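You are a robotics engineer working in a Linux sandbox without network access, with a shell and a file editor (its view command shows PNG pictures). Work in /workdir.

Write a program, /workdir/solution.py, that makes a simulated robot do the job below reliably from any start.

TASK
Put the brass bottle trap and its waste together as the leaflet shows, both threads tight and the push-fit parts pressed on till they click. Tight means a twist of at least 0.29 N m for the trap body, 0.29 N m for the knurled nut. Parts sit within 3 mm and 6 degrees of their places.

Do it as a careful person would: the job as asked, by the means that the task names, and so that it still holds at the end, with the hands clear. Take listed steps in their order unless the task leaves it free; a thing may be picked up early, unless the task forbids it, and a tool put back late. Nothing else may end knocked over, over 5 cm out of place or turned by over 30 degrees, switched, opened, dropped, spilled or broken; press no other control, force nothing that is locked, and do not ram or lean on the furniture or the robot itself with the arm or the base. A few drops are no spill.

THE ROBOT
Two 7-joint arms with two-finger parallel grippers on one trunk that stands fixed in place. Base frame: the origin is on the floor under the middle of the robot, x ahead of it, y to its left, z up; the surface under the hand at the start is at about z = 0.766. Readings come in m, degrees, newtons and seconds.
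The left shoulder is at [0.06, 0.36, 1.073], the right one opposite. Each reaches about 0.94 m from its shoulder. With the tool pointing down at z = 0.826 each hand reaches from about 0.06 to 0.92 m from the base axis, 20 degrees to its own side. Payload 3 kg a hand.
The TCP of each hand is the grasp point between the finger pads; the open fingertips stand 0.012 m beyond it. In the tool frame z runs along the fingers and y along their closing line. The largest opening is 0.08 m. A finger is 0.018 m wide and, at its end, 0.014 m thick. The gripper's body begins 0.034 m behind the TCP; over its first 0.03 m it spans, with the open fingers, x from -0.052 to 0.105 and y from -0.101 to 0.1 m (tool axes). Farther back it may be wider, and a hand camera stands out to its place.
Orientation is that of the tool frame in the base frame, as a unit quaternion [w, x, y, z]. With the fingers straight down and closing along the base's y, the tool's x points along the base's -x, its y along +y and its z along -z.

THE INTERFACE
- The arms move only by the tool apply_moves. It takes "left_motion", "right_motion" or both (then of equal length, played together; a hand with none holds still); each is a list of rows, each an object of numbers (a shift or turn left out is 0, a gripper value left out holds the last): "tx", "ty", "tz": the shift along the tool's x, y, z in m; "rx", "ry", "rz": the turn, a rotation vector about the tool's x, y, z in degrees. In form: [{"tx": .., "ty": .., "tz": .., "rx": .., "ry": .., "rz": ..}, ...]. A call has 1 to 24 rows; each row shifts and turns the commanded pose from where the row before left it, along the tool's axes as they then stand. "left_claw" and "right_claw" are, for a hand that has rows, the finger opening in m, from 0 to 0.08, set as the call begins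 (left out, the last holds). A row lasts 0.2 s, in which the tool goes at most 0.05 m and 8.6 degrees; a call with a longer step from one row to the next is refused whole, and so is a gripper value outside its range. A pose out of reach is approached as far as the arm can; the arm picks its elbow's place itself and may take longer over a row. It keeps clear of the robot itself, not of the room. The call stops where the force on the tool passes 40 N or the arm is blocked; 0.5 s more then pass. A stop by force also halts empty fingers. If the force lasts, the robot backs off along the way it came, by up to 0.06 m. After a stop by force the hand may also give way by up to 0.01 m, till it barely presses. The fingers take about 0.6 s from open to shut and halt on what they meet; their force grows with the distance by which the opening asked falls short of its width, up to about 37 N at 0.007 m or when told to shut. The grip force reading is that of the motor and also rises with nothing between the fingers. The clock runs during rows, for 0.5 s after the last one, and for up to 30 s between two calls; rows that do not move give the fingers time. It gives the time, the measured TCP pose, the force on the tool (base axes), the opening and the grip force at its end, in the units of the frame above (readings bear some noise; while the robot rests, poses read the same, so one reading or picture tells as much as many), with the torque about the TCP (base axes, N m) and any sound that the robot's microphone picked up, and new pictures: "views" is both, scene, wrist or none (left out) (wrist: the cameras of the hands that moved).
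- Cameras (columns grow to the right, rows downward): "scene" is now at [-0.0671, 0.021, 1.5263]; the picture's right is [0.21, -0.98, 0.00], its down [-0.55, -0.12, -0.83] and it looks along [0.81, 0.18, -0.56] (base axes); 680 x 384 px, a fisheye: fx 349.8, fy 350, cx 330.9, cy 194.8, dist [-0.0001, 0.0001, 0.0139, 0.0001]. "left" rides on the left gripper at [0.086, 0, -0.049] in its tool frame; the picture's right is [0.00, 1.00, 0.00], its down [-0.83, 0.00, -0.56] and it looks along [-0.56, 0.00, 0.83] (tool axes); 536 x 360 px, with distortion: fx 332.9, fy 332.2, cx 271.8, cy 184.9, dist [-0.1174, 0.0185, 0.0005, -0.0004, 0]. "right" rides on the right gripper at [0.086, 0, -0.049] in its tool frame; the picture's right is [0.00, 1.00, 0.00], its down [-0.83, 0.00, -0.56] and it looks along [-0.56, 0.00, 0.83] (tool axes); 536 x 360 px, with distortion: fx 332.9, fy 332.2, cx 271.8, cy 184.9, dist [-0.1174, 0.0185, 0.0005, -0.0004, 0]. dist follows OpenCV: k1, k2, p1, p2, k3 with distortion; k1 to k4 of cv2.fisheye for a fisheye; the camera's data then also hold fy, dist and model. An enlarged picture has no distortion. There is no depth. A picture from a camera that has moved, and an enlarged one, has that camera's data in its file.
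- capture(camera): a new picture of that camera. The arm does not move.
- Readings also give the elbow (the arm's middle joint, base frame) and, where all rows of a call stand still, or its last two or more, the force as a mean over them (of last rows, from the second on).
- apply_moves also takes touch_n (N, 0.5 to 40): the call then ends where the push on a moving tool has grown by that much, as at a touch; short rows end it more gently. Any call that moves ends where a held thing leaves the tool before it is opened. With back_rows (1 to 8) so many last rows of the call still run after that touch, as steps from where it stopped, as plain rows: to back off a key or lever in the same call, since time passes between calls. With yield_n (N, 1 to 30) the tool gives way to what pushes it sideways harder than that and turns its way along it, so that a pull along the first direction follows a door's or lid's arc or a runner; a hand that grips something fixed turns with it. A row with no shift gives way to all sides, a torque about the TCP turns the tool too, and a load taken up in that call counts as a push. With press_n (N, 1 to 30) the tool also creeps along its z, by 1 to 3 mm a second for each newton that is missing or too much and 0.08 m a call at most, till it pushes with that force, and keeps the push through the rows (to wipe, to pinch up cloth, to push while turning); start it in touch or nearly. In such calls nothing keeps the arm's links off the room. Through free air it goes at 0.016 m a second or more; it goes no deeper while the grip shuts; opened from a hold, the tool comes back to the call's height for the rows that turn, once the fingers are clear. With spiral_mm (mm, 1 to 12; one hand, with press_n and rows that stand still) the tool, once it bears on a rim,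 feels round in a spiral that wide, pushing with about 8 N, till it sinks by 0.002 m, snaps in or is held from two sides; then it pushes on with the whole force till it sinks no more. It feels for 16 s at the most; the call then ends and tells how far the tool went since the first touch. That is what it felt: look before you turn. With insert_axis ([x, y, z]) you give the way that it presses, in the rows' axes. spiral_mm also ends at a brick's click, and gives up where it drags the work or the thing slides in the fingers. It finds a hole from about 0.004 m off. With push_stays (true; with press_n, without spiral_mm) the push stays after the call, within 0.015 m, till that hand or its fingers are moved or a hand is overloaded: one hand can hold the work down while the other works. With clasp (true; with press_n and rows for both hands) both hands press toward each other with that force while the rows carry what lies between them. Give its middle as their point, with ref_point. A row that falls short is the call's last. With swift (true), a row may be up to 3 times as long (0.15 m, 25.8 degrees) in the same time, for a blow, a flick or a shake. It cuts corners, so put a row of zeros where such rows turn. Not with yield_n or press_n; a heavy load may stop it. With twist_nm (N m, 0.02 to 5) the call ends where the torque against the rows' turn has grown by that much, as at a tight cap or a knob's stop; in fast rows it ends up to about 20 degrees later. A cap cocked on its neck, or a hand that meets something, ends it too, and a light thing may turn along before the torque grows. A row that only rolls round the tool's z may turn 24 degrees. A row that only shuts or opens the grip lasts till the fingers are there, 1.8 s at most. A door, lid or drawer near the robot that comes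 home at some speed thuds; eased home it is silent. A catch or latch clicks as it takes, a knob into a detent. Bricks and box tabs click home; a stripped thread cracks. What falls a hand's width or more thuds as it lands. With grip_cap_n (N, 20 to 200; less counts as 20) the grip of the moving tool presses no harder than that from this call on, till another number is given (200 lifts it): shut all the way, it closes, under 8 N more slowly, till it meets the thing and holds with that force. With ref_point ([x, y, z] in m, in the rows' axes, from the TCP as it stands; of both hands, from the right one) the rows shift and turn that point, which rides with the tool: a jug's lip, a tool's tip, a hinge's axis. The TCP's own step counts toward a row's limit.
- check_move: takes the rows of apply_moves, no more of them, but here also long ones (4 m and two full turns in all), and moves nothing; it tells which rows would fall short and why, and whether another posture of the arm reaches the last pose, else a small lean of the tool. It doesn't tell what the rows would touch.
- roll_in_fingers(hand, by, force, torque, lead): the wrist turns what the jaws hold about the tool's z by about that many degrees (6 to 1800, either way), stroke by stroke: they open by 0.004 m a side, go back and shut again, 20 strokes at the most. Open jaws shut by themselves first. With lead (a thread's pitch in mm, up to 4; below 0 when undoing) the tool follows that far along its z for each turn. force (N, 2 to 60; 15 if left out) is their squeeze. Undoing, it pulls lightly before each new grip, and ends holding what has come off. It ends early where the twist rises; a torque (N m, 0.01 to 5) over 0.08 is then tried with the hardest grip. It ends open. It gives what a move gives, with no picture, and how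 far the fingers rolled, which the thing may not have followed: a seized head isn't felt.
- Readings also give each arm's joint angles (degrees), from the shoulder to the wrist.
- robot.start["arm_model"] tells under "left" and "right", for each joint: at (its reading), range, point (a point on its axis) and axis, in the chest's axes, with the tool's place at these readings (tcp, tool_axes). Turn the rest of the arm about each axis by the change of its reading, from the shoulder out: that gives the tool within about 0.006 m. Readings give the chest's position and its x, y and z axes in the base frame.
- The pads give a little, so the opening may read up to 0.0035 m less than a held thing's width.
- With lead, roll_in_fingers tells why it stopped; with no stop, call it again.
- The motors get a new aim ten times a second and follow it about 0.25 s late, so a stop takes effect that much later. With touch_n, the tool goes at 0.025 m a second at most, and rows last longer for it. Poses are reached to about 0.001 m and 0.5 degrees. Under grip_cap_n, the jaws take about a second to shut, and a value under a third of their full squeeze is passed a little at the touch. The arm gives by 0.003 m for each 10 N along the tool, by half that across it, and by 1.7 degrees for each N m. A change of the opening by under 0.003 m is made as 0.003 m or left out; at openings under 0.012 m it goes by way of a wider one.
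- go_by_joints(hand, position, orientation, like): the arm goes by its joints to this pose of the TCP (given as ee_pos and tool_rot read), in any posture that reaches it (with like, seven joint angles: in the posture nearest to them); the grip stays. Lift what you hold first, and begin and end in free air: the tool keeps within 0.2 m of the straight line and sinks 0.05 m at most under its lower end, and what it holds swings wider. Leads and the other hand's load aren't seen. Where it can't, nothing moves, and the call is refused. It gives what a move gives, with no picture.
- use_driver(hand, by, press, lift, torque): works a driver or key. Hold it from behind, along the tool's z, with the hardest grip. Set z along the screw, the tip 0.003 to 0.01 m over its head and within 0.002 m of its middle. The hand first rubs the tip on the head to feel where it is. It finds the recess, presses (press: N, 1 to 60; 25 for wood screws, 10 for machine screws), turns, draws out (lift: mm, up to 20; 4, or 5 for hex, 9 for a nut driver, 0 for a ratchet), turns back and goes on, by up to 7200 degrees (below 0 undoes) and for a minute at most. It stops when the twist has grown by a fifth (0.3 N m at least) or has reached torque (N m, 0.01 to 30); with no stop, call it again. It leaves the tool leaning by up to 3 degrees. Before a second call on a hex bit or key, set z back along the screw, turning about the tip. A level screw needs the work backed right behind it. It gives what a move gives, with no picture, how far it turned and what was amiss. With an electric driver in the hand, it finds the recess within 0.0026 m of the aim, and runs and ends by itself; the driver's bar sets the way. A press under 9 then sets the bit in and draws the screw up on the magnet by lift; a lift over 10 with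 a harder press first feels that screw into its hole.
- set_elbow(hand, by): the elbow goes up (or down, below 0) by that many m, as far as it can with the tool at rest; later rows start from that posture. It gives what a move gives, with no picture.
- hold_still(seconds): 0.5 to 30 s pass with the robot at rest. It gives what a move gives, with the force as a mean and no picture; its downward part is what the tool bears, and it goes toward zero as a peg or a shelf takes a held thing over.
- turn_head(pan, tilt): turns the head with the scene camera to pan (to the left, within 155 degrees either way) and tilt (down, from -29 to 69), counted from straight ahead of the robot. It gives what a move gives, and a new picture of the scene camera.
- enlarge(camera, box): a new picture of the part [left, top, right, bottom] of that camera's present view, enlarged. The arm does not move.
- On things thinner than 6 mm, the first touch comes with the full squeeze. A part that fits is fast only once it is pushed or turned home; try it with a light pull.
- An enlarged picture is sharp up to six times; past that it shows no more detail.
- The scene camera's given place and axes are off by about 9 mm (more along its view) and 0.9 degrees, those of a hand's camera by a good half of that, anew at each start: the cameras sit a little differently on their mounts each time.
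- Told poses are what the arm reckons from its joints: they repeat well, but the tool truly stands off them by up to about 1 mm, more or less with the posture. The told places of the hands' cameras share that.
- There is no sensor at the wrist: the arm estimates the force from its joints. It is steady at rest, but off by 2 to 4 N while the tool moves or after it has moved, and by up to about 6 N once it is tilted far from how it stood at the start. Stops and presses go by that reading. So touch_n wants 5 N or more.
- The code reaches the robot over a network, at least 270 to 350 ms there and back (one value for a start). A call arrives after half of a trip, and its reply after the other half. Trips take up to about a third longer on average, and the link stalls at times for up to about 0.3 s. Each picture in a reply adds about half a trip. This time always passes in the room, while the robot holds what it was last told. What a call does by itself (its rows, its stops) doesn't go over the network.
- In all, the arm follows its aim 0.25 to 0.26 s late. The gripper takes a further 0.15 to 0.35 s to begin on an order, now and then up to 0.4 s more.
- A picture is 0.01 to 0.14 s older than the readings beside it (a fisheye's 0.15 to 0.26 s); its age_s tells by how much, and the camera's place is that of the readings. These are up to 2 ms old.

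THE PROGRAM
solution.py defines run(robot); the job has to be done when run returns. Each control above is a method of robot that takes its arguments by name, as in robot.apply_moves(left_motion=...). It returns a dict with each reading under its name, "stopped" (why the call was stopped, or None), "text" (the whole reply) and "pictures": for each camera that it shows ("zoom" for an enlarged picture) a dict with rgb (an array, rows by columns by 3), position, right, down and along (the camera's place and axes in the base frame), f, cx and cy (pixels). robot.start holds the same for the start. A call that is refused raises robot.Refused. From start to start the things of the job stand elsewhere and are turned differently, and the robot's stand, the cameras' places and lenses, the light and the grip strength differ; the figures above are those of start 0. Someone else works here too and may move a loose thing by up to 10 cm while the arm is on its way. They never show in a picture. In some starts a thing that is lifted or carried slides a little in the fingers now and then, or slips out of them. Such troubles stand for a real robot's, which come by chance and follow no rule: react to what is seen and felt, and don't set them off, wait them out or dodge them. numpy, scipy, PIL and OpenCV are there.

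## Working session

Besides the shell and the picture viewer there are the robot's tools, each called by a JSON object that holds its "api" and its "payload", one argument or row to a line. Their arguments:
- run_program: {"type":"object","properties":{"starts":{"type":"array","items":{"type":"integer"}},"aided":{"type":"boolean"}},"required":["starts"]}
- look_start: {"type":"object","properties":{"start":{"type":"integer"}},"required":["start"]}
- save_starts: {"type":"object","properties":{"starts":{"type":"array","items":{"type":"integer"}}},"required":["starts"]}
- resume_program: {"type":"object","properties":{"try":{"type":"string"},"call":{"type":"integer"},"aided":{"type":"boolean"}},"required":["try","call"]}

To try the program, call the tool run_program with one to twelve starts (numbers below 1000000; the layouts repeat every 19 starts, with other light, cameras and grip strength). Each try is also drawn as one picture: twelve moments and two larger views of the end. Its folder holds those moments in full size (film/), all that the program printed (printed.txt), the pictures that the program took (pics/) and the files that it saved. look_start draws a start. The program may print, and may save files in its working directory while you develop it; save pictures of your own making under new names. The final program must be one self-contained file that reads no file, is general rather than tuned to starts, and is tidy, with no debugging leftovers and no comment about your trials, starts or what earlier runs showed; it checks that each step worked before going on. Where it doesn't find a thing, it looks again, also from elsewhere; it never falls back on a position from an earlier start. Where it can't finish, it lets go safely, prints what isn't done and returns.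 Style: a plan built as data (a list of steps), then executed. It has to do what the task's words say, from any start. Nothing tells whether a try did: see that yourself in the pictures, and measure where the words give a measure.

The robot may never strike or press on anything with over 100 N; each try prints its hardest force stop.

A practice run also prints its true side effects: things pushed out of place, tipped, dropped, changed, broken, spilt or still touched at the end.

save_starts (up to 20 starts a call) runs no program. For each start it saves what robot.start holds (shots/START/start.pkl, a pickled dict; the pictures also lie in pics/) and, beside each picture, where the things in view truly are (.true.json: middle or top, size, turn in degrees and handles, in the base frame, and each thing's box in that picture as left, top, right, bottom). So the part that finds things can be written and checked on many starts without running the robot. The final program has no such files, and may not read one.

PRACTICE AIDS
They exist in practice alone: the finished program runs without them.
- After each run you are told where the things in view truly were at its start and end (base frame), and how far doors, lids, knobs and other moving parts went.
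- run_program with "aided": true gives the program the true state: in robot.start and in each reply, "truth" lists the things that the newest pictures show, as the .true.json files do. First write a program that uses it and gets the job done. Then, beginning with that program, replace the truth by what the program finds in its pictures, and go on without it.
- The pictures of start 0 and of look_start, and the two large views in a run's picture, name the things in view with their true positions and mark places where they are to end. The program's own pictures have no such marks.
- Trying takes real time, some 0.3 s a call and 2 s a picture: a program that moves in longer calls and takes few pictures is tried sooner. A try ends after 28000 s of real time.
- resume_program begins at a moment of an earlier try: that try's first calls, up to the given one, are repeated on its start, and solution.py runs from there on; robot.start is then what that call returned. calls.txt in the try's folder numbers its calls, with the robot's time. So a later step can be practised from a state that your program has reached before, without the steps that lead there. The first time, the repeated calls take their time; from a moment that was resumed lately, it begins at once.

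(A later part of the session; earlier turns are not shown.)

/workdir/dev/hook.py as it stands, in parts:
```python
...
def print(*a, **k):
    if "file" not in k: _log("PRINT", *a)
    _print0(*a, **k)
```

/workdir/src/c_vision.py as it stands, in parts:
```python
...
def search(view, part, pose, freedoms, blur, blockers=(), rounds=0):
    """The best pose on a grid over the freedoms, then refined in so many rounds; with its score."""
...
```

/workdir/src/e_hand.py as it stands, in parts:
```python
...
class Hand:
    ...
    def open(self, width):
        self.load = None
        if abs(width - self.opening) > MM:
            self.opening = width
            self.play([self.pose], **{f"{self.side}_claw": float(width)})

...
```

```bash
cd /workdir; for s in 0 1 2 3 9 12; do echo start $s; grep "TWIST" runs/018_start$s/log.txt | sed -e 's/TRUE.*yaw/yaw/' -e 's/tilt.*//' | awk '{printf "%s:%s@%s(%s) ", $1,$4,$6,$8}'; echo; done
```

```text
start 0
120:0.34@1085.1(-87.0) 125:0.41@1090.0(-87.0) 130:0.09@1093.6(-87.0) 135:0.51@1103.1(-88.0) 259:0.14@1085.1(-45.0) 264:0.33@1093.6(-51.0) 270:0.51@1098.7(-52.0) 281:0.52@1109.8(-56.0) 292:0.43@1120.9(-57.0) 
start 1
103:0.25@1085.1(-84.0) 108:0.08@1091.6(-84.0) 113:0.24@1101.3(-86.0) 118:0.07@1108.0(-87.0) 123:0.13@1117.8(-87.0) 128:0.48@1126.5(-87.0) 270:0.30@1085.1(-43.0) 275:0.22@1090.7(-48.0) 281:0.37@1097.8(-51.0) 286:0.23@1102.2(-52.0) 291:0.37@1109.1(-52.0) 296:0.54@1113.5(-56.0) 
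start 2
114:0.33@1085.1(-86.0) 119:0.23@1090.2(-86.0) 124:0.06@1097.1(-86.0) 129:0.40@1107.1(-87.0) 134:0.25@1110.9(-88.0) 139:-0.07@1117.5(-88.0) 144:0.47@1128.5(-88.0) 363:0.14@1085.1(-46.0) 368:0.24@1093.6(-53.0) 374:0.23@1100.4(-56.0) 379:0.26@1107.3(-56.0) 384:-0.10@1113.6(-56.0) 389:0.52@1124.7(-57.0) 
start 3
101:0.23@1085.1(-82.0) 106:0.47@1092.0(-88.0) 263:0.19@1085.1(-157.0) 268:0.27@1092.7(-164.0) 274:0.25@1098.9(-168.0) 279:0.37@1105.5(-168.0) 284:0.23@1109.8(-169.0) 289:0.63@1116.7(-170.0) 
start 9
103:0.19@1085.1(-84.0) 108:0.22@1092.7(-84.0) 113:0.39@1099.8(-85.0) 118:0.33@1103.8(-86.0) 123:0.23@1108.9(-86.0) 128:0.15@1115.8(-87.0) 133:0.52@1124.2(-87.0) 289:0.22@1085.1(-56.0) 294:0.32@1092.2(-62.0) 299:0.58@1097.5(-66.0) 
start 12
102:0.30@1085.1(-83.0) 107:0.45@1090.7(-87.0) 308:0.19@1085.1(-67.0) 313:0.37@1092.7(-74.0) 318:0.71@1097.1(-77.0) 
```

```bash
cd /workdir; f() { awk -v a=$2 -v b=$3 '$1>=a && $1<=b' runs/$1/log.txt | sed -e "s/  */ /g" -e "s/'//g" -e 's/\[ /[/g' -e 's/, / /g' -e 's/q \[.*//' -e 's/TRUE.*yaw/yaw/' -e 's/grip_cap_n: 200 //' -e 's/apply//' | cut -c1-150; }; f 018_start1 96 128; f 018_start2 356 389
```

```text
 96 260  l 15 [582.5 74.9 913.2] y-144.0 l0.2 F [-0.8 -0.4 -1.9] M [0.01 0.0 0.1] w40.3 
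 97 262  l 1 {_claw: 0.0508} [582.5 74.9 913.2] y-144.0 l0.2 F [-0.5 -0.5 -1.8] M [0.0 0.0 0.08] w51.1 
 98 264  l 8 [582.4 75.2 912.6] y30.6 l0.3 F [0.3 -1.2 -0.4] M [-0.02 0.15 -0.04] w51.1 
 99 266  l 1 {_claw: 0.0} [582.5 74.9 912.8] y30.2 l0.2 F [1.4 -2.4 -0.6] M [0.01 0.23 0.03] w40.7 
 100 268  l 6 [582.5 75. 912.8] y19.5 l0.2 F [2.2 -2.1 -1.2] M [0.0 0.12 0.37] w40.9 
 101 270  l 3 [582.5 75.1 912.8] y19.5 l0.2 F [2.5 -1.9 -1.3] M [0.04 0.1 0.28] w40.9 
 102 271  l 1 {_claw: 0.0508} [582.4 75.1 912.7] y18.9 l0.2 F [-0.4 -1.4 -1.2] M [0.06 0.06 0.03] w50.7 
 103 272  l 3 [582.5 75.1 912.7] y18.9 l0.2 F [-0.4 -1.2 -1.3] M [0.05 0.06 0.03] w50.7 
 103 272 TWIST 0.25 turned 1085.1 yaw -84.0 tilt 0 z [0.846 0.912]
 104 274  l 1 {_claw: 0.0} [582.5 75.1 912.8] y18.9 l0.2 F [-0.3 -1.1 -1.3] M [0.06 0.07 0.02] w40.9 
 105 276  l 4 [582.3 75. 912.6] y12.9 l0.1 F [-0.5 -0.1 -0.8] M [-0.22 -0.12 0.38] w40.7 
 106 277  l 3 [582.3 75. 912.6] y12.7 l0.1 F [0.0 -0.8 -1.1] M [-0.11 -0.03 0.19] w40.7 
 107 279  l 1 {_claw: 0.0508} [582.3 74.9 912.6] y12.7 l0.1 F [-0.4 -0.6 -1.4] M [-0.13 -0.08 0.11] w50.7 
 108 280  l 3 [582.3 75. 912.6] y12.7 l0.1 F [-0.3 -1.0 -1.1] M [-0.08 -0.07 0.11] w50.7 
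 108 280 TWIST 0.08 turned 1091.6 yaw -84.0 tilt 0 z [0.846 0.912]
 109 282  l 1 {_claw: 0.0} [582.3 75. 912.6] y12.7 l0.1 F [-0.3 -0.9 -0.9] M [-0.13 -0.04 0.12] w40.7 
 110 284  l 5 [582.8 75.1 912.5] y3.9 l0.1 F [3.5 -1.4 -0.3] M [0.07 0.15 0.36] w40.1 
 111 285  l 3 [582.8 75.1 912.5] y3.8 l0.1 F [3.7 -1.6 -0.1] M [0.1 0.15 0.25] w40.1 
 112 287  l 1 {_claw: 0.0508} [581.7 74.8 912.8] y2.7 l0.1 F [0.5 -0.9 -0.9] M [0.08 0.09 0.0] w51.1 
 113 288  l 3 [581.7 74.9 912.7] y2.7 l0.1 F [0.6 -1.0 -1.0] M [0.09 0.09 0.01] w51.1 
 113 288 TWIST 0.24 turned 1101.3 yaw -86.0 tilt 0 z [0.846 0.912]
 114 290  l 1 {_claw: 0.0} [581.7 74.9 912.7] y2.7 l0.1 F [0.4 -0.8 -1.0] M [0.16 0.04 0.06] w40.3 
 115 292  l 4 [582. 75. 912.7] y-3.1 l0.1 F [0.6 -1.9 -1.5] M [-0.12 0.24 0.44] w40.7 
 116 293  l 3 [582. 75. 912.7] y-3.3 l0.1 F [0.7 -1.5 -1.7] M [-0.23 0.23 0.14] w40.7 
 117 295  l 1 {_claw: 0.0508} [582. 75. 912.7] y-3.9 l0.1 F [0.5 -1.1 -1.5] M [-0.04 0.18 0.07] w50.7 
 118 296  l 3 [582. 75. 912.7] y-3.9 l0.1 F [0.6 -1.1 -1.8] M [-0.03 0.18 0.07] w50.7 
 118 296 TWIST 0.07 turned 1108.0 yaw -87.0 tilt 0 z [0.846 0.912]
 119 298  l 1 {_claw: 0.0} [582. 75. 912.7] y-3.9 l0.1 F [0.5 -1.1 -1.6] M [-0.08 0.19 0.01] w40.7 
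 120 300  l 5 [582. 75.1 912.7] y-13.3 l0.1 F [0.6 0.1 -1.3] M [-0.08 0.22 0.19] w40.7 
 121 301  l 3 [582. 75.1 912.7] y-13.3 l0.1 F [0.9 -0.3 -1.5] M [-0.1 0.24 0.18] w40.7 
 122 303  l 1 {_claw: 0.0508} [582. 75.1 912.7] y-13.8 l0.1 F [1.1 -0.6 -1.7] M [-0.08 0.23 0.06] w50.5 
 123 304  l 3 [582. 75.1 912.7] y-13.8 l0.1 F [0.9 -0.7 -1.5] M [-0.08 0.2 0.05] w50.5 
 123 304 TWIST 0.13 turned 1117.8 yaw -87.0 tilt 0 z [0.846 0.912]
 124 306  l 1 {_claw: 0.0} [582. 75.1 912.7] y-13.8 l0.1 F [0.8 -0.7 -1.4] M [-0.04 0.17 0.07] w40.7 
 125 308  l 5 [582. 75.2 912.7] y-21.3 l0.0 F [-0.1 0.0 -1.4] M [-0.04 0.07 0.73] w40.3 
 126 309  l 3 [582. 75.2 912.7] y-21.6 l0.0 F [0.0 -0.3 -1.8] M [0.14 -0.02 0.65] w40.3 
 127 311  l 1 {_claw: 0.0508} [581.9 75.1 912.8] y-22.3 l0.0 F [0.0 -0.2 -2.0] M [0.0 0.13 0.18] w51.3 
 128 312  l 3 [581.9 75.1 912.7] y-22.3 l0.0 F [-0.2 -0.4 -1.9] M [0.03 0.1 0.17] w51.3 
 128 312 TWIST 0.48 turned 1126.5 yaw -87.0 tilt 0 z [0.846 0.912]
 356 964  l 1 {_claw: 0.0} [584.6 121.4 915.9] y-79.7 l62.4 F [-0.2 1.6 -2.6] M [0.37 0.28 -0.04] w49.5 
 357 966  l 9 [581. 123.4 915.6] y-153.5 l62.2 F [4.1 -2.1 1.2] M [0.41 -0.15 0.03] w49.5 
 358 969  l 1 {_claw: 0.0594} [580.9 123.4 915.5] y-153.7 l62.1 F [1.7 -0.9 -3.2] M [0.51 -0.1 0.02] w59.4 
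 359 971  l 1 {_claw: 0.0} [581. 123.4 915.6] y-153.6 l62.2 F [2.1 -0.9 -2.9] M [0.38 -0.11 0.08] w49.5 
 360 973  l 6 [580.9 123.9 915.6] y-163.7 l62.2 F [2.9 -1.8 -3.3] M [0.46 -0.09 0.29] w49.5 
 361 974  l 3 [580.9 124. 915.6] y-163.9 l62.2 F [3.4 -1.9 -3.1] M [0.45 -0.07 0.11] w49.5 
 362 976  l 1 {_claw: 0.0594} [580.8 124.2 915.5] y-164.5 l62.3 F [3.1 -0.4 -3.0] M [0.4 -0.06 -0.03] w59.4 
 363 977  l 3 [580.8 124. 915.5] y-164.6 l62.3 F [3.1 -0.4 -3.1] M [0.42 -0.07 -0.03] w59.4 
 363 977 TWIST 0.14 turned 1085.1 yaw -46.0 tilt 0 z [0.903 0.922]
 364 979  l 1 {_claw: 0.0} [581.8 124.5 915.3] y-164.5 l62.3 F [5.6 -0.4 -2.6] M [0.44 -0.02 -0.07] w49.5 
 365 981  l 5 [581.5 124.8 915.3] y-171.8 l61.8 F [2.4 -1.4 -3.8] M [0.31 -0.33 0.55] w49.5 
 366 982  l 3 [581.4 124.8 915.3] y-172.3 l61.9 F [1.9 -1.7 -4.6] M [0.27 -0.35 0.15] w49.5 
 367 984  l 1 {_claw: 0.0594} [581.3 125. 915.4] y-172.9 l61.9 F [2.0 -0.2 -4.4] M [0.32 -0.26 -0.08] w59.4 
 368 985  l 3 [581.3 124.8 915.5] y-172.9 l61.9 F [2.0 -0.1 -4.3] M [0.31 -0.27 -0.09] w59.4 
 368 985 TWIST 0.24 turned 1093.6 yaw -53.0 tilt 0 z [0.903 0.922]
 369 988  l 12 [584.8 121.2 914.8] y-79.5 l61.9 F [0.2 -0.3 -2.1] M [0.52 0.2 -0.14] w59.4 
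 370 990  l 1 {_claw: 0.0} [584.5 121.5 915. ] y-79.5 l61.9 F [1.9 -0.3 -2.0] M [0.64 0.16 -0.03] w49.3 
 371 992  l 4 [584.6 122.2 915. ] y-85.1 l62.0 F [-0.7 -0.4 -1.0] M [0.48 0.24 0.51] w49.5 
 372 993  l 3 [584.6 122.2 915. ] y-85.5 l62.0 F [-1.8 0.3 -0.9] M [0.52 0.14 0.27] w49.5 
 373 995  l 1 {_claw: 0.0594} [584.9 122. 915.1] y-86.0 l62.0 F [1.9 -0.5 -1.8] M [0.49 0.26 0.05] w59.4 
 374 996  l 3 [584.9 122.1 915.1] y-85.9 l62.0 F [1.8 -0.6 -1.8] M [0.49 0.27 0.04] w59.4 
 374 996 TWIST 0.23 turned 1100.4 yaw -56.0 tilt 0 z [0.903 0.922]
 375 998  l 1 {_claw: 0.0} [584.6 122.1 915.1] y-85.9 l62.0 F [-1.4 -0.3 -1.3] M [0.49 0.21 0.03] w49.5 
 376 1000  l 4 [584.3 122.5 915. ] y-91.9 l62.2 F [-1.3 1.7 -0.8] M [0.42 0.17 0.51] w49.7 
 377 1001  l 3 [584.3 122.5 915. ] y-92.4 l62.0 F [0.1 3.1 -1.7] M [0.48 0.09 0.21] w49.5 
 378 1003  l 1 {_claw: 0.0594} [585. 121.8 915. ] y-93.0 l62.0 F [0.9 -0.2 -3.2] M [0.6 0.16 -0.05] w59.6 
 379 1004  l 3 [585. 121.9 915. ] y-93.0 l62.0 F [0.9 -0.2 -3.1] M [0.58 0.16 -0.05] w59.6 
 379 1004 TWIST 0.26 turned 1107.3 yaw -56.0 tilt 0 z [0.903 0.922]
 380 1006  l 1 {_claw: 0.0} [584.2 122. 915. ] y-93.0 l62.0 F [0.6 -0.6 -2.9] M [0.55 0.14 -0.11] w49.5 
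 381 1008  l 4 [583.4 121.7 915.2] y-99.0 l62.0 F [0.5 -2.6 -2.7] M [0.61 0.07 0.28] w49.1 
 382 1009  l 3 [583.4 121.7 915.2] y-99.2 l62.0 F [-0.1 -2.3 -2.7] M [0.67 -0.05 -0.11] w49.1 
 383 1011  l 1 {_claw: 0.0594} [584.3 122. 914.9] y-99.7 l62.1 F [1.6 -0.9 -2.1] M [0.53 0.14 -0.01] w59.2 
 384 1012  l 3 [584.3 122. 914.9] y-99.8 l61.9 F [1.6 -0.9 -1.9] M [0.5 0.15 -0.01] w59.2 
 384 1012 TWIST -0.10 turned 1113.6 yaw -56.0 tilt 0 z [0.903 0.922]
 385 1014  l 1 {_claw: 0.0} [583.5 122.1 915. ] y-99.7 l62.1 F [2.2 0.1 -2.4] M [0.58 -0.07 -0.17] w49.1 
 386 1016  l 6 [582.9 121.8 915. ] y-109.4 l62.0 F [0.9 -1.3 -3.0] M [0.5 0.05 0.65] w49.5 
 387 1018  l 3 [582.9 121.8 915. ] y-109.9 l62.0 F [0.1 -0.7 -3.0] M [0.56 0.0 0.44] w49.5 
 388 1019  l 1 {_claw: 0.0594} [584.1 122.2 915.3] y-110.4 l62.1 F [1.4 -0.7 -2.3] M [0.45 0.11 -0.08] w59.6 
 389 1020  l 3 [584. 122.2 915.2] y-110.4 l62.0 F [1.3 -0.7 -2.2] M [0.43 0.11 -0.08] w59.6 
 389 1020 TWIST 0.52 turned 1124.7 yaw -57.0 tilt 0 z [0.903 0.922]
```

```bash
cd /workdir; cat > dev/f.sh <<'EOF'
#!/bin/bash
# f.sh run from to [width]: compact log without joints
awk -v a=$2 -v b=$3 '$1>=a && $1<=b' /workdir/runs/$1/log.txt | sed -e "s/  */ /g" -e "s/stopped in row [0-9]* ([a-z]* hand): the //" -e "s/force on the tool changed by as much[^[]*/TOUCH /" -e "s/'//g" -e 's/\[ /[/g' -e 's/, / /g' -e 's/ M \[[^]]*\]//' -e 's/q \[[^]]*\]//' -e 's/grip_cap_n/cap/' -e 's/ apply / /' -e 's/^ //' | cut -c1-${4:-200}
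EOF
chmod +x dev/f.sh; python3 - <<'EOF'
import re
for s in (0,1,2,3,9,12):
    L=open('/workdir/runs/018_start%d/log.txt'%s).read().split('\n');out=[]
    mz=lambda l:float(re.search(r'M \[([^]]*)\]',l).group(1).split(',')[2])
    for i,l in enumerate(L):
        if 'TWIST' in l: out.append('%.2f'%(mz(L[i-4])-mz(L[i-2])))
        if '=====' in l and 'screw' in l: out.append('|')
    print(s,*out)
EOF
dev/f.sh 018_start0 52 94
```

```text
0 | 0.42 0.50 0.34 0.59 | 0.32 0.50 0.78 0.75 0.68
1 | 0.34 0.27 0.36 0.37 0.13 0.55 | 0.38 0.31 0.42 0.29 0.56 0.80
2 | 0.47 0.33 0.03 0.40 0.37 0.23 0.48 | 0.32 0.63 0.46 0.56 0.29 0.73
3 | 0.29 0.62 | 0.39 0.44 0.62 0.61 0.40 1.00
9 | 0.27 0.24 0.52 0.39 0.40 0.20 0.61 | 0.30 0.51 0.77
12 | 0.39 0.57 | 0.34 0.71 1.12
52 148 LOCATE bottle 0.58 kit [583.77 125.39 774.9 ] moved [-0.1 -0.31] fine [0.07 -0.15] TRUE [0.583 0.125 0.816] yaw -90.0 tilt 0 z [0.775 0.858]
52 148 INSPECT black seal 0.63 0.66 0.65 0.64 mid [583.49 126.98 844.28] lean 0.0 head -10.0 foot 841.8 height 66.9 TRUE [0.583 0.126 0.843] yaw -112.0 tilt 0 z [0.841 0.846]
52 148 ===== 4 put the trap body on the bottle cpu 173 real 686
53 156 go_by l 0 [683.7 294.4 920.7] y-0.3 l0.2 F [-0.1 -1.7 -0.1] w13.8  
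54 158 l 1 {_claw: 0.0548} [683.2 293.9 921.1] y-0.2 l0.3 F [1.1 -1.6 0.0] w55.3  
55 158 EXAMINE trap body 0.60 0.54 0.50 0.52 0.51 0.48 0.42 0.48 0.42 0.54 0.50 0.52 0.63 mid [683.58 290.61 807.9 ] lean 0.0 head -88.1 foot 774.9 TRUE [0.683 0.274 0.808] yaw -90.0 tilt 0 z [0.775 0
56 168 l 2 [684. 291.1 867.1] y-7.9 l0.2 F [0.1 -0.8 0.6] w55.3  
57 168 EXAMINE trap body 0.64 0.59 0.55 0.64 0.58 0.53 0.45 0.50 0.23 0.64 0.59 0.58 0.66 mid [684.4 291.25 807.9 ] lean 0.0 head -91.2 foot 774.9 TRUE [0.683 0.274 0.808] yaw -90.0 tilt 0 z [0.775 0.
58 177 l 1 [684.4 291.4 866.8] y-11.3 l0.0 F [-1.2 -2.6 -0.5] w55.3  
59 179 l 7 {touch_n: 7} [684.4 290.8 840.8] y-11.3 l0.0 F [0.1 0.6 0.0] w55.3  
60 181 l 1 {cap: 200 _claw: 0.0} [684.2 290.4 841.1] y-11.4 l0.2 F [0.2 -1.5 -1.2] w40.8  
61 183 l 3 [684.5 291.6 870.8] y-11.3 l0.2 F [0.6 -1.5 0.2] w30.8  held thing left the tool; the comman 
61 183 PRINT Trying to put the trap body on the bottle: it slipped out of the fingers
62 186 go_by l 0 [583. 124.9 997.6] y0.0 l0.3 F [1.5 0.7 1.4] w0.0  
63 186 LOCATE bottle 0.39 kit [583.77 125.39 774.9 ] moved [0. 0.] fine [-3.6 -1.27] TRUE [0.583 0.125 0.816] yaw -90.0 tilt 0 z [0.775 0.858]
63 186 INSPECT trap body 0.20 0.25 0.27 0.33 None TRUE [0.683 0.276 0.808] yaw -90.0 tilt 0 z [0.775 0.841]
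64 193 go_by l 0 [329.8 430.1 1079.9] y0.0 l0.1 F [0.6 -2.3 0.3] w0.0  
69 194 SURVEY trap body mid [683.36 295.15 807.9 ] lean 0.0 head -79.4 foot 774.9
69 194 SURVEY inlet tube mid [757.72 238.41 829.9 ] lean 0.0 head 0.0 foot 774.9
69 194 SURVEY knurled nut mid [622.77 -65.84 784.4 ] lean 0.0 head 0.0 foot 774.9
69 194 SURVEY waste body mid [534.25 -1.66 799.9 ] lean 0.0 head 0.0 foot 774.9
69 194 SURVEY flange mid [536.81 -183.07 783.9 ] lean 0.0 head 0.0 foot 774.9
69 194 SURVEY dome mid [624.21 -156.74 783.4 ] lean 0.0 head 0.0 foot 774.9
70 230 go_by l 0 [683.3 295.6 1021.1] y-44.4 l0.0 F [0.7 -0.7 1.4] w0.0  
71 232 l 3 [682.9 295.7 921.3] y-44.4 l0.1 F [0.5 -0.1 -1.0] w0.0  
72 234 l 1 {_claw: 0.0548} [684. 294.8 921.5] y-44.4 l0.1 F [0.4 -1.2 0.2] w54.7  
73 234 EXAMINE trap body 0.61 0.61 0.54 0.54 0.51 0.49 0.51 0.45 0.21 0.61 0.54 0.53 0.62 mid [684.38 292.64 807.9 ] lean 0.0 head -90.2 foot 774.9 TRUE [0.683 0.276 0.808] yaw -90.0 tilt 0 z [0.775 0
74 241 l 2 [684.2 292.6 867.4] y-55.1 l0.2 F [1.1 -1.7 0.2] w54.7  
75 241 EXAMINE trap body 0.57 0.55 0.55 0.51 0.49 0.50 0.49 0.44 0.23 0.58 0.55 0.51 0.58 mid [684.56 292.44 807.9 ] lean 0.0 head -90.8 foot 774.9 TRUE [0.683 0.276 0.808] yaw -90.0 tilt 0 z [0.775 0
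76 248 l 1 [684.2 292.5 867.4] y-55.9 l0.2 F [0.9 -0.5 1.2] w54.7  
77 250 l 7 {touch_n: 7} [684.7 292.7 841.1] y-55.8 l0.1 F [0.1 -0.7 0.6] w54.7  
78 252 l 1 {cap: 200 _claw: 0.0} [684.5 292.2 841.2] y-55.9 l0.3 F [-0.1 -1.5 -0.2] w40.8  
79 254 l 3 [684.5 292.7 871.7] y-55.9 l0.2 F [-1.3 -0.2 -4.9] w40.8  
80 256 l 2 [684.4 292.6 930.5] y-55.9 l0.3 F [1.5 -0.6 -2.8] w40.8  
81 258 go_by l 0 [591. 117.4 959.3] y-45.0 l0.3 F [1.6 -0.2 -3.3] w40.8  
82 258 LOCATE bottle 0.62 kit [583.67 125.89 774.9 ] moved [-0.09 0.5 ] fine [-0.04 -0.07] TRUE [0.583 0.125 0.816] yaw -90.0 tilt 0 z [0.775 0.858]
82 258 LINEUP trap body 0.60 0.43 0.57 in-hand change [1.11 0.7 0. ] foot [0.61 0.59 0.01] [-0.19 0.88 0.01] mid [591.94 118.03 925.8 ] lean 1.2 head -80.0 foot 892.8 TRUE [0.593 0.102 0.927] yaw -80.
83 262 l 3 [581.9 125.2 927.2] y-45.2 l0.7 F [-1.0 -0.5 -2.7] w40.8  
84 264 l 6 {touch_n: 8} [583.4 125. 918. ] y-45.2 l0.7 F [1.9 -0.1 2.7] w40.8  
85 266 l 1 {_claw: 0.0498} [583.4 125. 918.1] y-45.2 l0.7 F [-0.4 -0.9 1.4] w49.8  
86 267 l 3 [580.9 124.7 975.7] y-45.2 l0.7 F [3.3 -0.4 -1.6] w49.8  
87 267 LOCATE bottle 0.56 kit [583.69 125.62 774.9 ] moved [0.02 -0.27] fine [-0.17 -0.03] TRUE [0.583 0.125 0.816] yaw -90.0 tilt 0 z [0.775 0.858]
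87 267 INSPECT trap body 0.60 0.60 0.60 0.59 mid [585.38 124.07 882.31] lean 0.0 head -79.6 foot 849.3 height 74.4 TRUE [0.586 0.11 0.885] yaw -79.0 tilt 0 z [0.852 0.918]
87 267 ===== 5 screw the trap body tight cpu 328 real 1020
88 279 go_by l 0 [583.4 125.2 968.9] y30.0 l0.2 F [-0.5 -0.2 1.3] w49.8  
89 280 l 1 {_claw: 0.0508} [583.4 125.3 968.9] y29.9 l0.2 F [-0.6 -0.1 1.2] w49.8  
90 280 LOCATE trap body 0.61 kit [584.17 125.95 774.9 ] moved [0.48 0.33] fine [0.03 -0.01] TRUE [0.586 0.11 0.885] yaw -79.0 tilt 0 z [0.852 0.918]
91 284 l 11 {touch_n: 8} [584.5 126.4 918.1] y29.9 l0.2 F [1.4 0.4 0.9] w49.8  
92 286 l 1 {cap: 200 _claw: 0.0} [583.9 125.6 918.8] y29.9 l0.2 F [2.5 -1.8 -0.1] w40.5  
93 290 l 15 [582.3 124.9 917.6] y-150.5 l0.0 F [-4.5 -5.2 1.1] w40.3  
94 292 l 1 {_claw: 0.0508} [582.3 124.9 917.6] y-150.7 l0.0 F [0.7 -2.8 0.2] w50.3  
```

```bash
cd /workdir; grep -h "INSPECT" runs/018_start*/log.txt | sed -e 's/  */ /g' -e 's/head [-0-9.]* foot [0-9.]*//' -e 's/yaw [-0-9.]*//' | sort -k4,5 -s | cut -c1-170; ls runs/018_start0/*inspect.jpg
```

```text
 52 148 INSPECT black seal 0.63 0.66 0.65 0.64 mid [583.49 126.98 844.28] lean 0.0  height 66.9 TRUE [0.583, 0.126, 0.843]  tilt 0 z [0.841, 0.846]
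 51 141 INSPECT black seal 0.66 0.68 0.68 0.65 mid [581.46 74.93 845.19] lean 0.0  height 67.8 TRUE [0.583, 0.075, 0.843]  tilt 0 z [0.841, 0.846]
 51 144 INSPECT black seal 0.67 0.67 0.67 0.67 mid [683.61 124.44 844.17] lean 0.0  height 66.6 TRUE [0.683, 0.125, 0.843]  tilt 0 z [0.841, 0.846]
 51 140 INSPECT black seal 0.65 0.65 0.67 0.72 mid [586.05 124.85 840.7 ] lean 15.7  height 64.3 TRUE [0.583, 0.125, 0.843]  tilt 0 z [0.841, 0.846]
 59 159 INSPECT black seal 0.66 0.60 0.70 0.69 mid [584.54 125.78 842.84] lean 0.0  height 66.3 TRUE [0.583, 0.125, 0.843]  tilt 0 z [0.841, 0.846]
 51 140 INSPECT black seal 0.65 0.65 0.64 0.63 mid [584.33 -23.66 845.21] lean 0.0  height 67.4 TRUE [0.584, -0.025, 0.843]  tilt 0 z [0.841, 0.846]
 51 147 INSPECT black seal 0.68 0.70 0.70 0.69 mid [684.3 73.77 844.98] lean 0.0  height 67.4 TRUE [0.683, 0.075, 0.843]  tilt 0 z [0.841, 0.846]
 186 510 INSPECT blue washer 0.77 0.77 0.70 0.73 mid [584.85 127.07 917.39] lean 0.0  height 139.0 TRUE [0.584, 0.126, 0.915]  tilt 0 z [0.912, 0.919]
 184 460 INSPECT blue washer 0.78 0.77 0.70 0.77 mid [580.75 76.92 918.56] lean 0.0  height 140.2 TRUE [0.583, 0.076, 0.915]  tilt 0 z [0.912, 0.919]
 194 489 INSPECT blue washer 0.75 0.75 0.76 0.75 mid [580.74 77.81 920.3 ] lean 0.0  height 141.9 TRUE [0.583, 0.075, 0.915]  tilt 0 z [0.912, 0.919]
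 215 625 INSPECT blue washer 0.76 0.76 0.70 0.70 mid [685.02 125.02 918.05] lean 0.0  height 139.4 TRUE [0.684, 0.125, 0.915]  tilt 0 z [0.912, 0.919]
 290 750 INSPECT blue washer 0.75 0.75 0.69 0.67 mid [584.11 125.64 916.29] lean 0.0  height 138.8 TRUE [0.583, 0.125, 0.915]  tilt 0 z [0.912, 0.919]
 173 476 INSPECT blue washer 0.75 0.76 0.72 0.71 mid [583.81 -23.48 919.16] lean 0.0  height 140.4 TRUE [0.584, -0.025, 0.915]  tilt 0 z [0.912, 0.919]
 183 504 INSPECT blue washer 0.76 0.76 0.76 0.76 mid [584.47 -20.64 920.07] lean 0.0  height 141.3 TRUE [0.584, -0.025, 0.915]  tilt 0 z [0.912, 0.919]
 194 517 INSPECT blue washer 0.77 0.77 0.72 0.68 mid [684.21 75.34 918.64] lean 0.0  height 140.0 TRUE [0.684, 0.075, 0.915]  tilt 0 z [0.912, 0.919]
 204 547 INSPECT blue washer 0.75 0.76 0.76 0.75 mid [684.87 76.67 919.41] lean 0.0  height 140.8 TRUE [0.684, 0.075, 0.915]  tilt 0 z [0.912, 0.919]
 390 1113 INSPECT flange 0.64 0.69 0.66 0.65 mid [ 688.93 122.79 1008.77] lean 0.0  height 224.7 TRUE [0.686, 0.124, 1.01]  tilt 0 z [1.001, 1.019]
 368 986 INSPECT flange 0.66 0.65 0.64 0.65 mid [ 683.63 74.74 1011.41] lean 0.0  height 227.3 TRUE [0.685, 0.075, 1.01]  tilt 0 z [1.001, 1.019]
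 398 1136 INSPECT flange 0.69 0.68 0.68 0.68 mid [ 686.99 123.59 1009.13] lean 0.0  height 225.0 TRUE [0.685, 0.124, 1.009]  tilt 0 z [1.0, 1.018]
 377 1010 INSPECT flange 0.75 0.79 0.78 0.79 None TRUE [0.685, 0.074, 1.009]  tilt 0 z [1.0, 1.018]
 376 1010 INSPECT flange 0.76 0.78 0.78 0.78 None TRUE [0.685, 0.074, 1.009]  tilt 0 z [1.0, 1.018]
 158 435 INSPECT inlet tube 0.72 0.74 0.29 0.60 mid [584.77 126.85 915.53] lean 0.0  height 85.6 TRUE [0.584, 0.126, 0.923]  tilt 0 z [0.868, 0.978]
 168 455 INSPECT inlet tube 0.71 0.69 0.64 0.49 mid [584.3 121.09 914.42] lean 0.0  height 84.5 TRUE [0.584, 0.126, 0.923]  tilt 0 z [0.868, 0.978]
 156 388 INSPECT inlet tube 0.69 0.45 0.44 0.43 mid [582.29 76.51 918.11] lean 0.0  height 88.2 TRUE [0.583, 0.075, 0.923]  tilt 0 z [0.868, 0.978]
 166 407 INSPECT inlet tube 0.71 0.74 0.69 0.35 mid [581.68 73.23 918.72] lean 0.0  height 88.8 TRUE [0.583, 0.075, 0.923]  tilt 0 z [0.868, 0.978]
 187 553 INSPECT inlet tube 0.64 0.70 0.70 0.25 mid [686.18 127.03 915.58] lean 0.0  height 85.5 TRUE [0.684, 0.125, 0.923]  tilt 0 z [0.868, 0.978]
 197 574 INSPECT inlet tube 0.63 0.67 0.71 0.37 mid [685.32 124.44 917.07] lean 3.9  height 87.1 TRUE [0.684, 0.125, 0.923]  tilt 0 z [0.868, 0.978]
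 264 674 INSPECT inlet tube 0.72 0.74 0.73 0.70 mid [590.91 124.61 911.83] lean 0.0  height 82.8 TRUE [0.584, 0.125, 0.923]  tilt 0 z [0.868, 0.978]
 272 693 INSPECT inlet tube 0.70 0.66 0.73 0.45 mid [584.03 128.18 917.29] lean 0.0  height 88.3 TRUE [0.584, 0.125, 0.923]  tilt 0 z [0.868, 0.978]
 145 398 INSPECT inlet tube 0.74 0.82 0.59 0.82 mid [581.76 -24.18 917.23] lean 1.3  height 86.9 TRUE [0.584, -0.025, 0.923]  tilt 0 z [0.868, 0.978]
 155 418 INSPECT inlet tube 0.70 0.74 0.70 0.68 mid [583. -20.98 918.06] lean 0.0  height 87.8 TRUE [0.584, -0.025, 0.923]  tilt 0 z [0.868, 0.978]
 166 448 INSPECT inlet tube 0.71 0.83 0.77 0.53 mid [685.14 74.9 918.24] lean 0.8  height 88.1 TRUE [0.683, 0.075, 0.923]  tilt 0 z [0.868, 0.978]
 176 468 INSPECT inlet tube 0.72 0.68 0.65 0.64 mid [686.53 69.53 915.05] lean 0.0  height 84.9 TRUE [0.683, 0.075, 0.923]  tilt 0 z [0.868, 0.978]
 205 570 INSPECT knurled nut 0.69 0.68 0.68 0.69 mid [584.31 124.99 918.39] lean 0.0  height 134.0 TRUE [0.583, 0.125, 0.918]  tilt 0 z [0.909, 0.928]
 273 754 INSPECT knurled nut 0.73 0.79 0.71 0.75 None TRUE [0.584, 0.125, 0.912]  tilt 0 z [0.903, 0.922]
 284 790 INSPECT knurled nut 0.73 0.77 0.79 0.81 None TRUE [0.584, 0.125, 0.912]  tilt 0 z [0.903, 0.922]
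 295 825 INSPECT knurled nut 0.73 0.78 0.82 0.77 mid [584.38 128.19 910.42] lean 10.2  height 126.2 TRUE [0.584, 0.125, 0.912]  tilt 0 z [0.903, 0.922]
 216 560 INSPECT knurled nut 0.68 0.68 0.69 0.69 mid [582.81 75.65 917.99] lean 0.0  height 133.6 TRUE [0.583, 0.075, 0.918]  tilt 0 z [0.909, 0.928]
 299 771 INSPECT knurled nut 0.75 0.77 0.78 0.70 mid [580.3 76.58 910.15] lean 0.0  height 125.7 TRUE [0.582, 0.076, 0.912]  tilt 0 z [0.903, 0.922]
 241 712 INSPECT knurled nut 0.62 0.63 0.62 0.63 mid [683.69 125.45 918.79] lean 0.0  height 134.2 TRUE [0.684, 0.125, 0.918]  tilt 0 z [0.909, 0.928]
 321 917 INSPECT knurled nut 0.69 0.67 0.68 0.70 mid [686.99 123.56 911.86] lean 0.0  height 127.3 TRUE [0.685, 0.124, 0.912]  tilt 0 z [0.903, 0.922]
 309 813 INSPECT knurled nut 0.66 0.66 0.67 0.66 mid [583.81 125.03 916.91] lean 0.0  height 133.4 TRUE [0.583, 0.125, 0.918]  tilt 0 z [0.909, 0.928]
 392 1024 INSPECT knurled nut 0.67 0.63 0.71 0.70 mid [585.2 125.58 909.16] lean 0.0  height 125.7 TRUE [0.584, 0.125, 0.912]  tilt 0 z [0.903, 0.922]
 209 594 INSPECT knurled nut 0.62 0.61 0.42 0.62 mid [583.28 -23.27 917.41] lean 0.0  height 132.6 TRUE [0.583, -0.024, 0.918]  tilt 0 z [0.909, 0.928]
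 292 792 INSPECT knurled nut 0.73 0.69 0.74 0.75 mid [580.99 -25.21 911.28] lean 0.0  height 126.5 TRUE [0.582, -0.025, 0.912]  tilt 0 z [0.903, 0.922]
 223 609 INSPECT knurled nut 0.65 0.64 0.66 0.54 mid [682.54 75.42 919.57] lean 0.0  height 135.0 TRUE [0.683, 0.075, 0.918]  tilt 0 z [0.909, 0.928]
 302 808 INSPECT knurled nut 0.72 0.74 0.73 0.71 mid [685.28 74.26 911.77] lean 0.0  height 127.2 TRUE [0.684, 0.075, 0.912]  tilt 0 z [0.903, 0.922]
 63 186 INSPECT trap body 0.20 0.25 0.27 0.33 None TRUE [0.683, 0.276, 0.808]  tilt 0 z [0.775, 0.841]
 87 267 INSPECT trap body 0.60 0.60 0.60 0.59 mid [585.38 124.07 882.31] lean 0.0  height 74.4 TRUE [0.586, 0.11, 0.885]  tilt 0 z [0.852, 0.918]
 137 378 INSPECT trap body 0.66 0.64 0.68 0.64 mid [585.83 126.01 877.61] lean 0.0  height 69.7 TRUE [0.584, 0.11, 0.879]  tilt 0 z [0.846, 0.912]
 70 188 INSPECT trap body 0.63 0.62 0.65 0.64 mid [583.56 74.09 882.4 ] lean 0.0  height 74.5 TRUE [0.586, 0.059, 0.885]  tilt 0 z [0.852, 0.918]
 130 314 INSPECT trap body 0.63 0.62 0.63 0.60 mid [582.7 74.72 877.22] lean 0.0  height 69.3 TRUE [0.583, 0.06, 0.879]  tilt 0 z [0.846, 0.912]
 69 194 INSPECT trap body 0.63 0.63 0.62 0.39 mid [685.99 123.75 883.61] lean 0.0  height 75.5 TRUE [0.686, 0.109, 0.885]  tilt 0 z [0.852, 0.918]
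 109 290 INSPECT trap body 0.59 0.59 0.55 0.59 mid [686.22 124.91 878.28] lean 0.0  height 70.2 TRUE [0.685, 0.109, 0.879]  tilt 0 z [0.846, 0.912]
 81 223 INSPECT trap body 0.62 0.63 0.64 0.64 mid [585.38 124.76 882.62] lean 0.0  height 75.6 TRUE [0.586, 0.109, 0.885]  tilt 0 z [0.852, 0.918]
 146 359 INSPECT trap body 0.62 0.61 0.60 0.61 mid [585.47 124.86 877.04] lean 0.0  height 70.0 TRUE [0.584, 0.109, 0.879]  tilt 0 z [0.846, 0.912]
 68 188 INSPECT trap body 0.60 0.58 0.51 0.62 mid [585.45 -25.08 884.15] lean 0.0  height 75.8 TRUE [0.586, -0.04, 0.885]  tilt 0 z [0.852, 0.918]
 108 283 INSPECT trap body 0.65 0.61 0.64 0.63 mid [585.05 -24.01 878.73] lean 0.0  height 70.4 TRUE [0.584, -0.04, 0.879]  tilt 0 z [0.846, 0.912]
 70 211 INSPECT trap body 0.60 0.62 0.62 0.61 mid [686.65 75.02 883.92] lean 0.0  height 75.8 TRUE [0.686, 0.059, 0.885]  tilt 0 z [0.852, 0.918]
 135 347 INSPECT trap body 0.61 0.58 0.58 0.59 mid [685.94 73.54 877.54] lean 0.0  height 69.4 TRUE [0.684, 0.059, 0.879]  tilt 0 z [0.846, 0.912]
 316 889 INSPECT waste body 0.57 0.57 0.57 0.57 mid [585.93 126.55 987.07] lean 0.0  height 187.2 TRUE [0.585, 0.126, 0.988]  tilt 0 z [0.963, 1.013]
 324 910 INSPECT waste body 0.68 0.69 0.69 0.68 mid [584.78 127.21 984.49] lean 0.0  height 184.6 TRUE [0.584, 0.126, 0.987]  tilt 0 z [0.962, 1.012]
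 319 831 INSPECT waste body 0.59 0.60 0.60 0.60 mid [582.33 77.63 986.62] lean 0.0  height 186.7 TRUE [0.582, 0.076, 0.988]  tilt 0 z [0.963, 1.013]
 327 853 INSPECT waste body 0.67 0.70 0.55 0.68 mid [581.75 76.49 986. ] lean 0.0  height 186.1 TRUE [0.582, 0.076, 0.987]  tilt 0 z [0.962, 1.012]
 342 983 INSPECT waste body 0.55 0.57 0.56 0.57 mid [686.63 125.99 986.63] lean 0.0  height 186.5 TRUE [0.685, 0.124, 0.988]  tilt 0 z [0.963, 1.013]
 351 1010 INSPECT waste body 0.58 0.57 0.58 0.58 mid [687.06 122.12 985.28] lean 0.0  height 185.2 TRUE [0.685, 0.124, 0.987]  tilt 0 z [0.962, 1.012]
 413 1092 INSPECT waste body 0.55 0.55 0.55 0.55 mid [586.03 127.03 985.39] lean 0.0  height 186.4 TRUE [0.585, 0.125, 0.988]  tilt 0 z [0.963, 1.013]
 421 1115 INSPECT waste body 0.64 0.66 0.66 0.65 mid [584.96 126.98 982.85] lean 0.0  height 183.9 TRUE [0.585, 0.125, 0.987]  tilt 0 z [0.962, 1.012]
 312 846 INSPECT waste body 0.58 0.59 0.59 0.59 mid [583.46 -23.89 987.28] lean 0.0  height 187.0 TRUE [0.583, -0.025, 0.988]  tilt 0 z [0.963, 1.013]
 320 868 INSPECT waste body 0.60 0.61 0.48 0.49 mid [582.62 -22.12 984.22] lean 0.0  height 183.9 TRUE [0.583, -0.025, 0.987]  tilt 0 z [0.962, 1.012]
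 322 867 INSPECT waste body 0.55 0.57 0.55 0.56 mid [684.43 76.32 986.91] lean 0.0  height 186.8 TRUE [0.684, 0.075, 0.988]  tilt 0 z [0.963, 1.013]
 330 890 INSPECT waste body 0.66 0.69 0.69 0.70 mid [683.81 77.59 984.92] lean 0.0  height 184.8 TRUE [0.685, 0.075, 0.987]  tilt 0 z [0.962, 1.012]
 343 957 INSPECT white seal 0.72 0.73 0.70 0.73 None TRUE [0.584, 0.126, 1.009]  tilt 0 z [1.006, 1.012]
 344 957 INSPECT white seal 0.72 0.73 0.72 0.68 None TRUE [0.584, 0.126, 1.009]  tilt 0 z [1.006, 1.012]
 385 1075 INSPECT white seal 0.73 0.73 0.73 0.73 mid [ 583.7 125.29 1010.28] lean 0.0  height 232.4 TRUE [0.584, 0.126, 1.009]  tilt 0 z [1.006, 1.012]
 386 1075 INSPECT white seal 0.72 0.72 0.72 0.72 None TRUE [0.584, 0.126, 1.009]  tilt 0 z [1.006, 1.012]
 387 1075 INSPECT white seal 0.72 0.73 0.73 0.73 None TRUE [0.584, 0.126, 1.009]  tilt 0 z [1.006, 1.012]
 407 1147 INSPECT white seal 0.72 0.72 0.72 0.72 mid [ 583.73 125.15 1010.14] lean 0.0  height 232.2 TRUE [0.584, 0.126, 1.009]  tilt 0 z [1.006, 1.012]
 408 1147 INSPECT white seal 0.72 0.73 0.72 0.73 None TRUE [0.584, 0.126, 1.009]  tilt 0 z [1.006, 1.012]
 346 898 INSPECT white seal 0.71 0.72 0.73 0.71 None TRUE [0.582, 0.076, 1.009]  tilt 0 z [1.006, 1.012]
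 347 898 INSPECT white seal 0.71 0.72 0.72 0.72 None TRUE [0.582, 0.076, 1.009]  tilt 0 z [1.006, 1.012]
 367 956 INSPECT white seal 0.66 0.67 0.66 0.67 mid [ 581.04 75.99 1010.51] lean 0.0  height 232.6 TRUE [0.582, 0.076, 1.009]  tilt 0 z [1.006, 1.012]
 368 956 INSPECT white seal 0.66 0.67 0.68 0.67 None TRUE [0.582, 0.076, 1.009]  tilt 0 z [1.006, 1.012]
 369 956 INSPECT white seal 0.67 0.67 0.67 0.67 None TRUE [0.582, 0.076, 1.009]  tilt 0 z [1.006, 1.012]
 389 1020 INSPECT white seal 0.70 0.70 0.70 0.70 mid [ 581.01 75.82 1010.47] lean 0.0  height 232.6 TRUE [0.582, 0.076, 1.009]  tilt 0 z [1.006, 1.012]
 390 1020 INSPECT white seal 0.67 0.68 0.68 0.68 None TRUE [0.582, 0.076, 1.009]  tilt 0 z [1.006, 1.012]
 368 1053 INSPECT white seal 0.62 0.60 0.47 0.52 mid [ 686.47 125.14 1009.25] lean 0.0  height 231.1 TRUE [0.685, 0.124, 1.009]  tilt 0 z [1.006, 1.012]
 369 1053 INSPECT white seal 0.62 0.59 0.53 0.60 mid [ 686.6 125.13 1008.98] lean 0.0  height 230.9 TRUE [0.685, 0.124, 1.009]  tilt 0 z [1.006, 1.012]
 339 913 INSPECT white seal 0.66 0.60 0.66 0.67 None TRUE [0.583, -0.025, 1.009]  tilt 0 z [1.006, 1.012]
 340 913 INSPECT white seal 0.67 0.65 0.61 0.66 None TRUE [0.583, -0.025, 1.009]  tilt 0 z [1.006, 1.012]
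 348 936 INSPECT white seal 0.72 0.73 0.74 0.74 mid [ 682.83 75.09 1009.95] lean 0.0  height 231.8 TRUE [0.684, 0.074, 1.009]  tilt 0 z [1.006, 1.012]
runs/018_start0/v0052_inspect.jpg
runs/018_start0/v0063_inspect.jpg
runs/018_start0/v0087_inspect.jpg
runs/018_start0/v0137_inspect.jpg
runs/018_start0/v0158_inspect.jpg
runs/018_start0/v0168_inspect.jpg
runs/018_start0/v0186_inspect.jpg
runs/018_start0/v0205_inspect.jpg
runs/018_start0/v0273_inspect.jpg
runs/018_start0/v0284_inspect.jpg
runs/018_start0/v0295_inspect.jpg
runs/018_start0/v0316_inspect.jpg
runs/018_start0/v0324_inspect.jpg
runs/018_start0/v0343_inspect.jpg
runs/018_start0/v0344_inspect.jpg
runs/018_start0/v0385_inspect.jpg
runs/018_start0/v0386_inspect.jpg
runs/018_start0/v0387_inspect.jpg
runs/018_start0/v0407_inspect.jpg
runs/018_start0/v0408_inspect.jpg
```

```bash
cd /workdir/runs; python3 ../dev/mont.py 500 018_start0/v0158_inspect.jpg 018_start0/v0168_inspect.jpg 018_start0/v0186_inspect.jpg 018_start0/v0273_inspect.jpg 018_start0/v0324_inspect.jpg 018_start0/v0343_inspect.jpg 018_start9/v0376_inspect.jpg 018_start9/v0348_inspect.jpg; cat ../dev/mont.py
```

```text
import sys,cv2,numpy as np
W=int(sys.argv[1]);ims=[cv2.imread(f) for f in sys.argv[2:]];cols=max(1,2040//W);out=[]
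H=max(int(i.shape[0]*W/max(i.shape[1],i.shape[0])) for i in ims)
for i in ims:
    k=W/max(i.shape[:2]);i=cv2.resize(i,None,fx=k,fy=k,interpolation=cv2.INTER_AREA)[:H,:W];c=np.zeros((H,W,3),np.uint8);c[:i.shape[0],:i.shape[1]]=i;out.append(c)
cols=min(cols,len(out))
while len(out)%cols: out.append(0*out[0])
cv2.imwrite('/workdir/pics/s.png',np.vstack([np.hstack(out[i:i+cols]) for i in range(0,len(out),cols)]))
```

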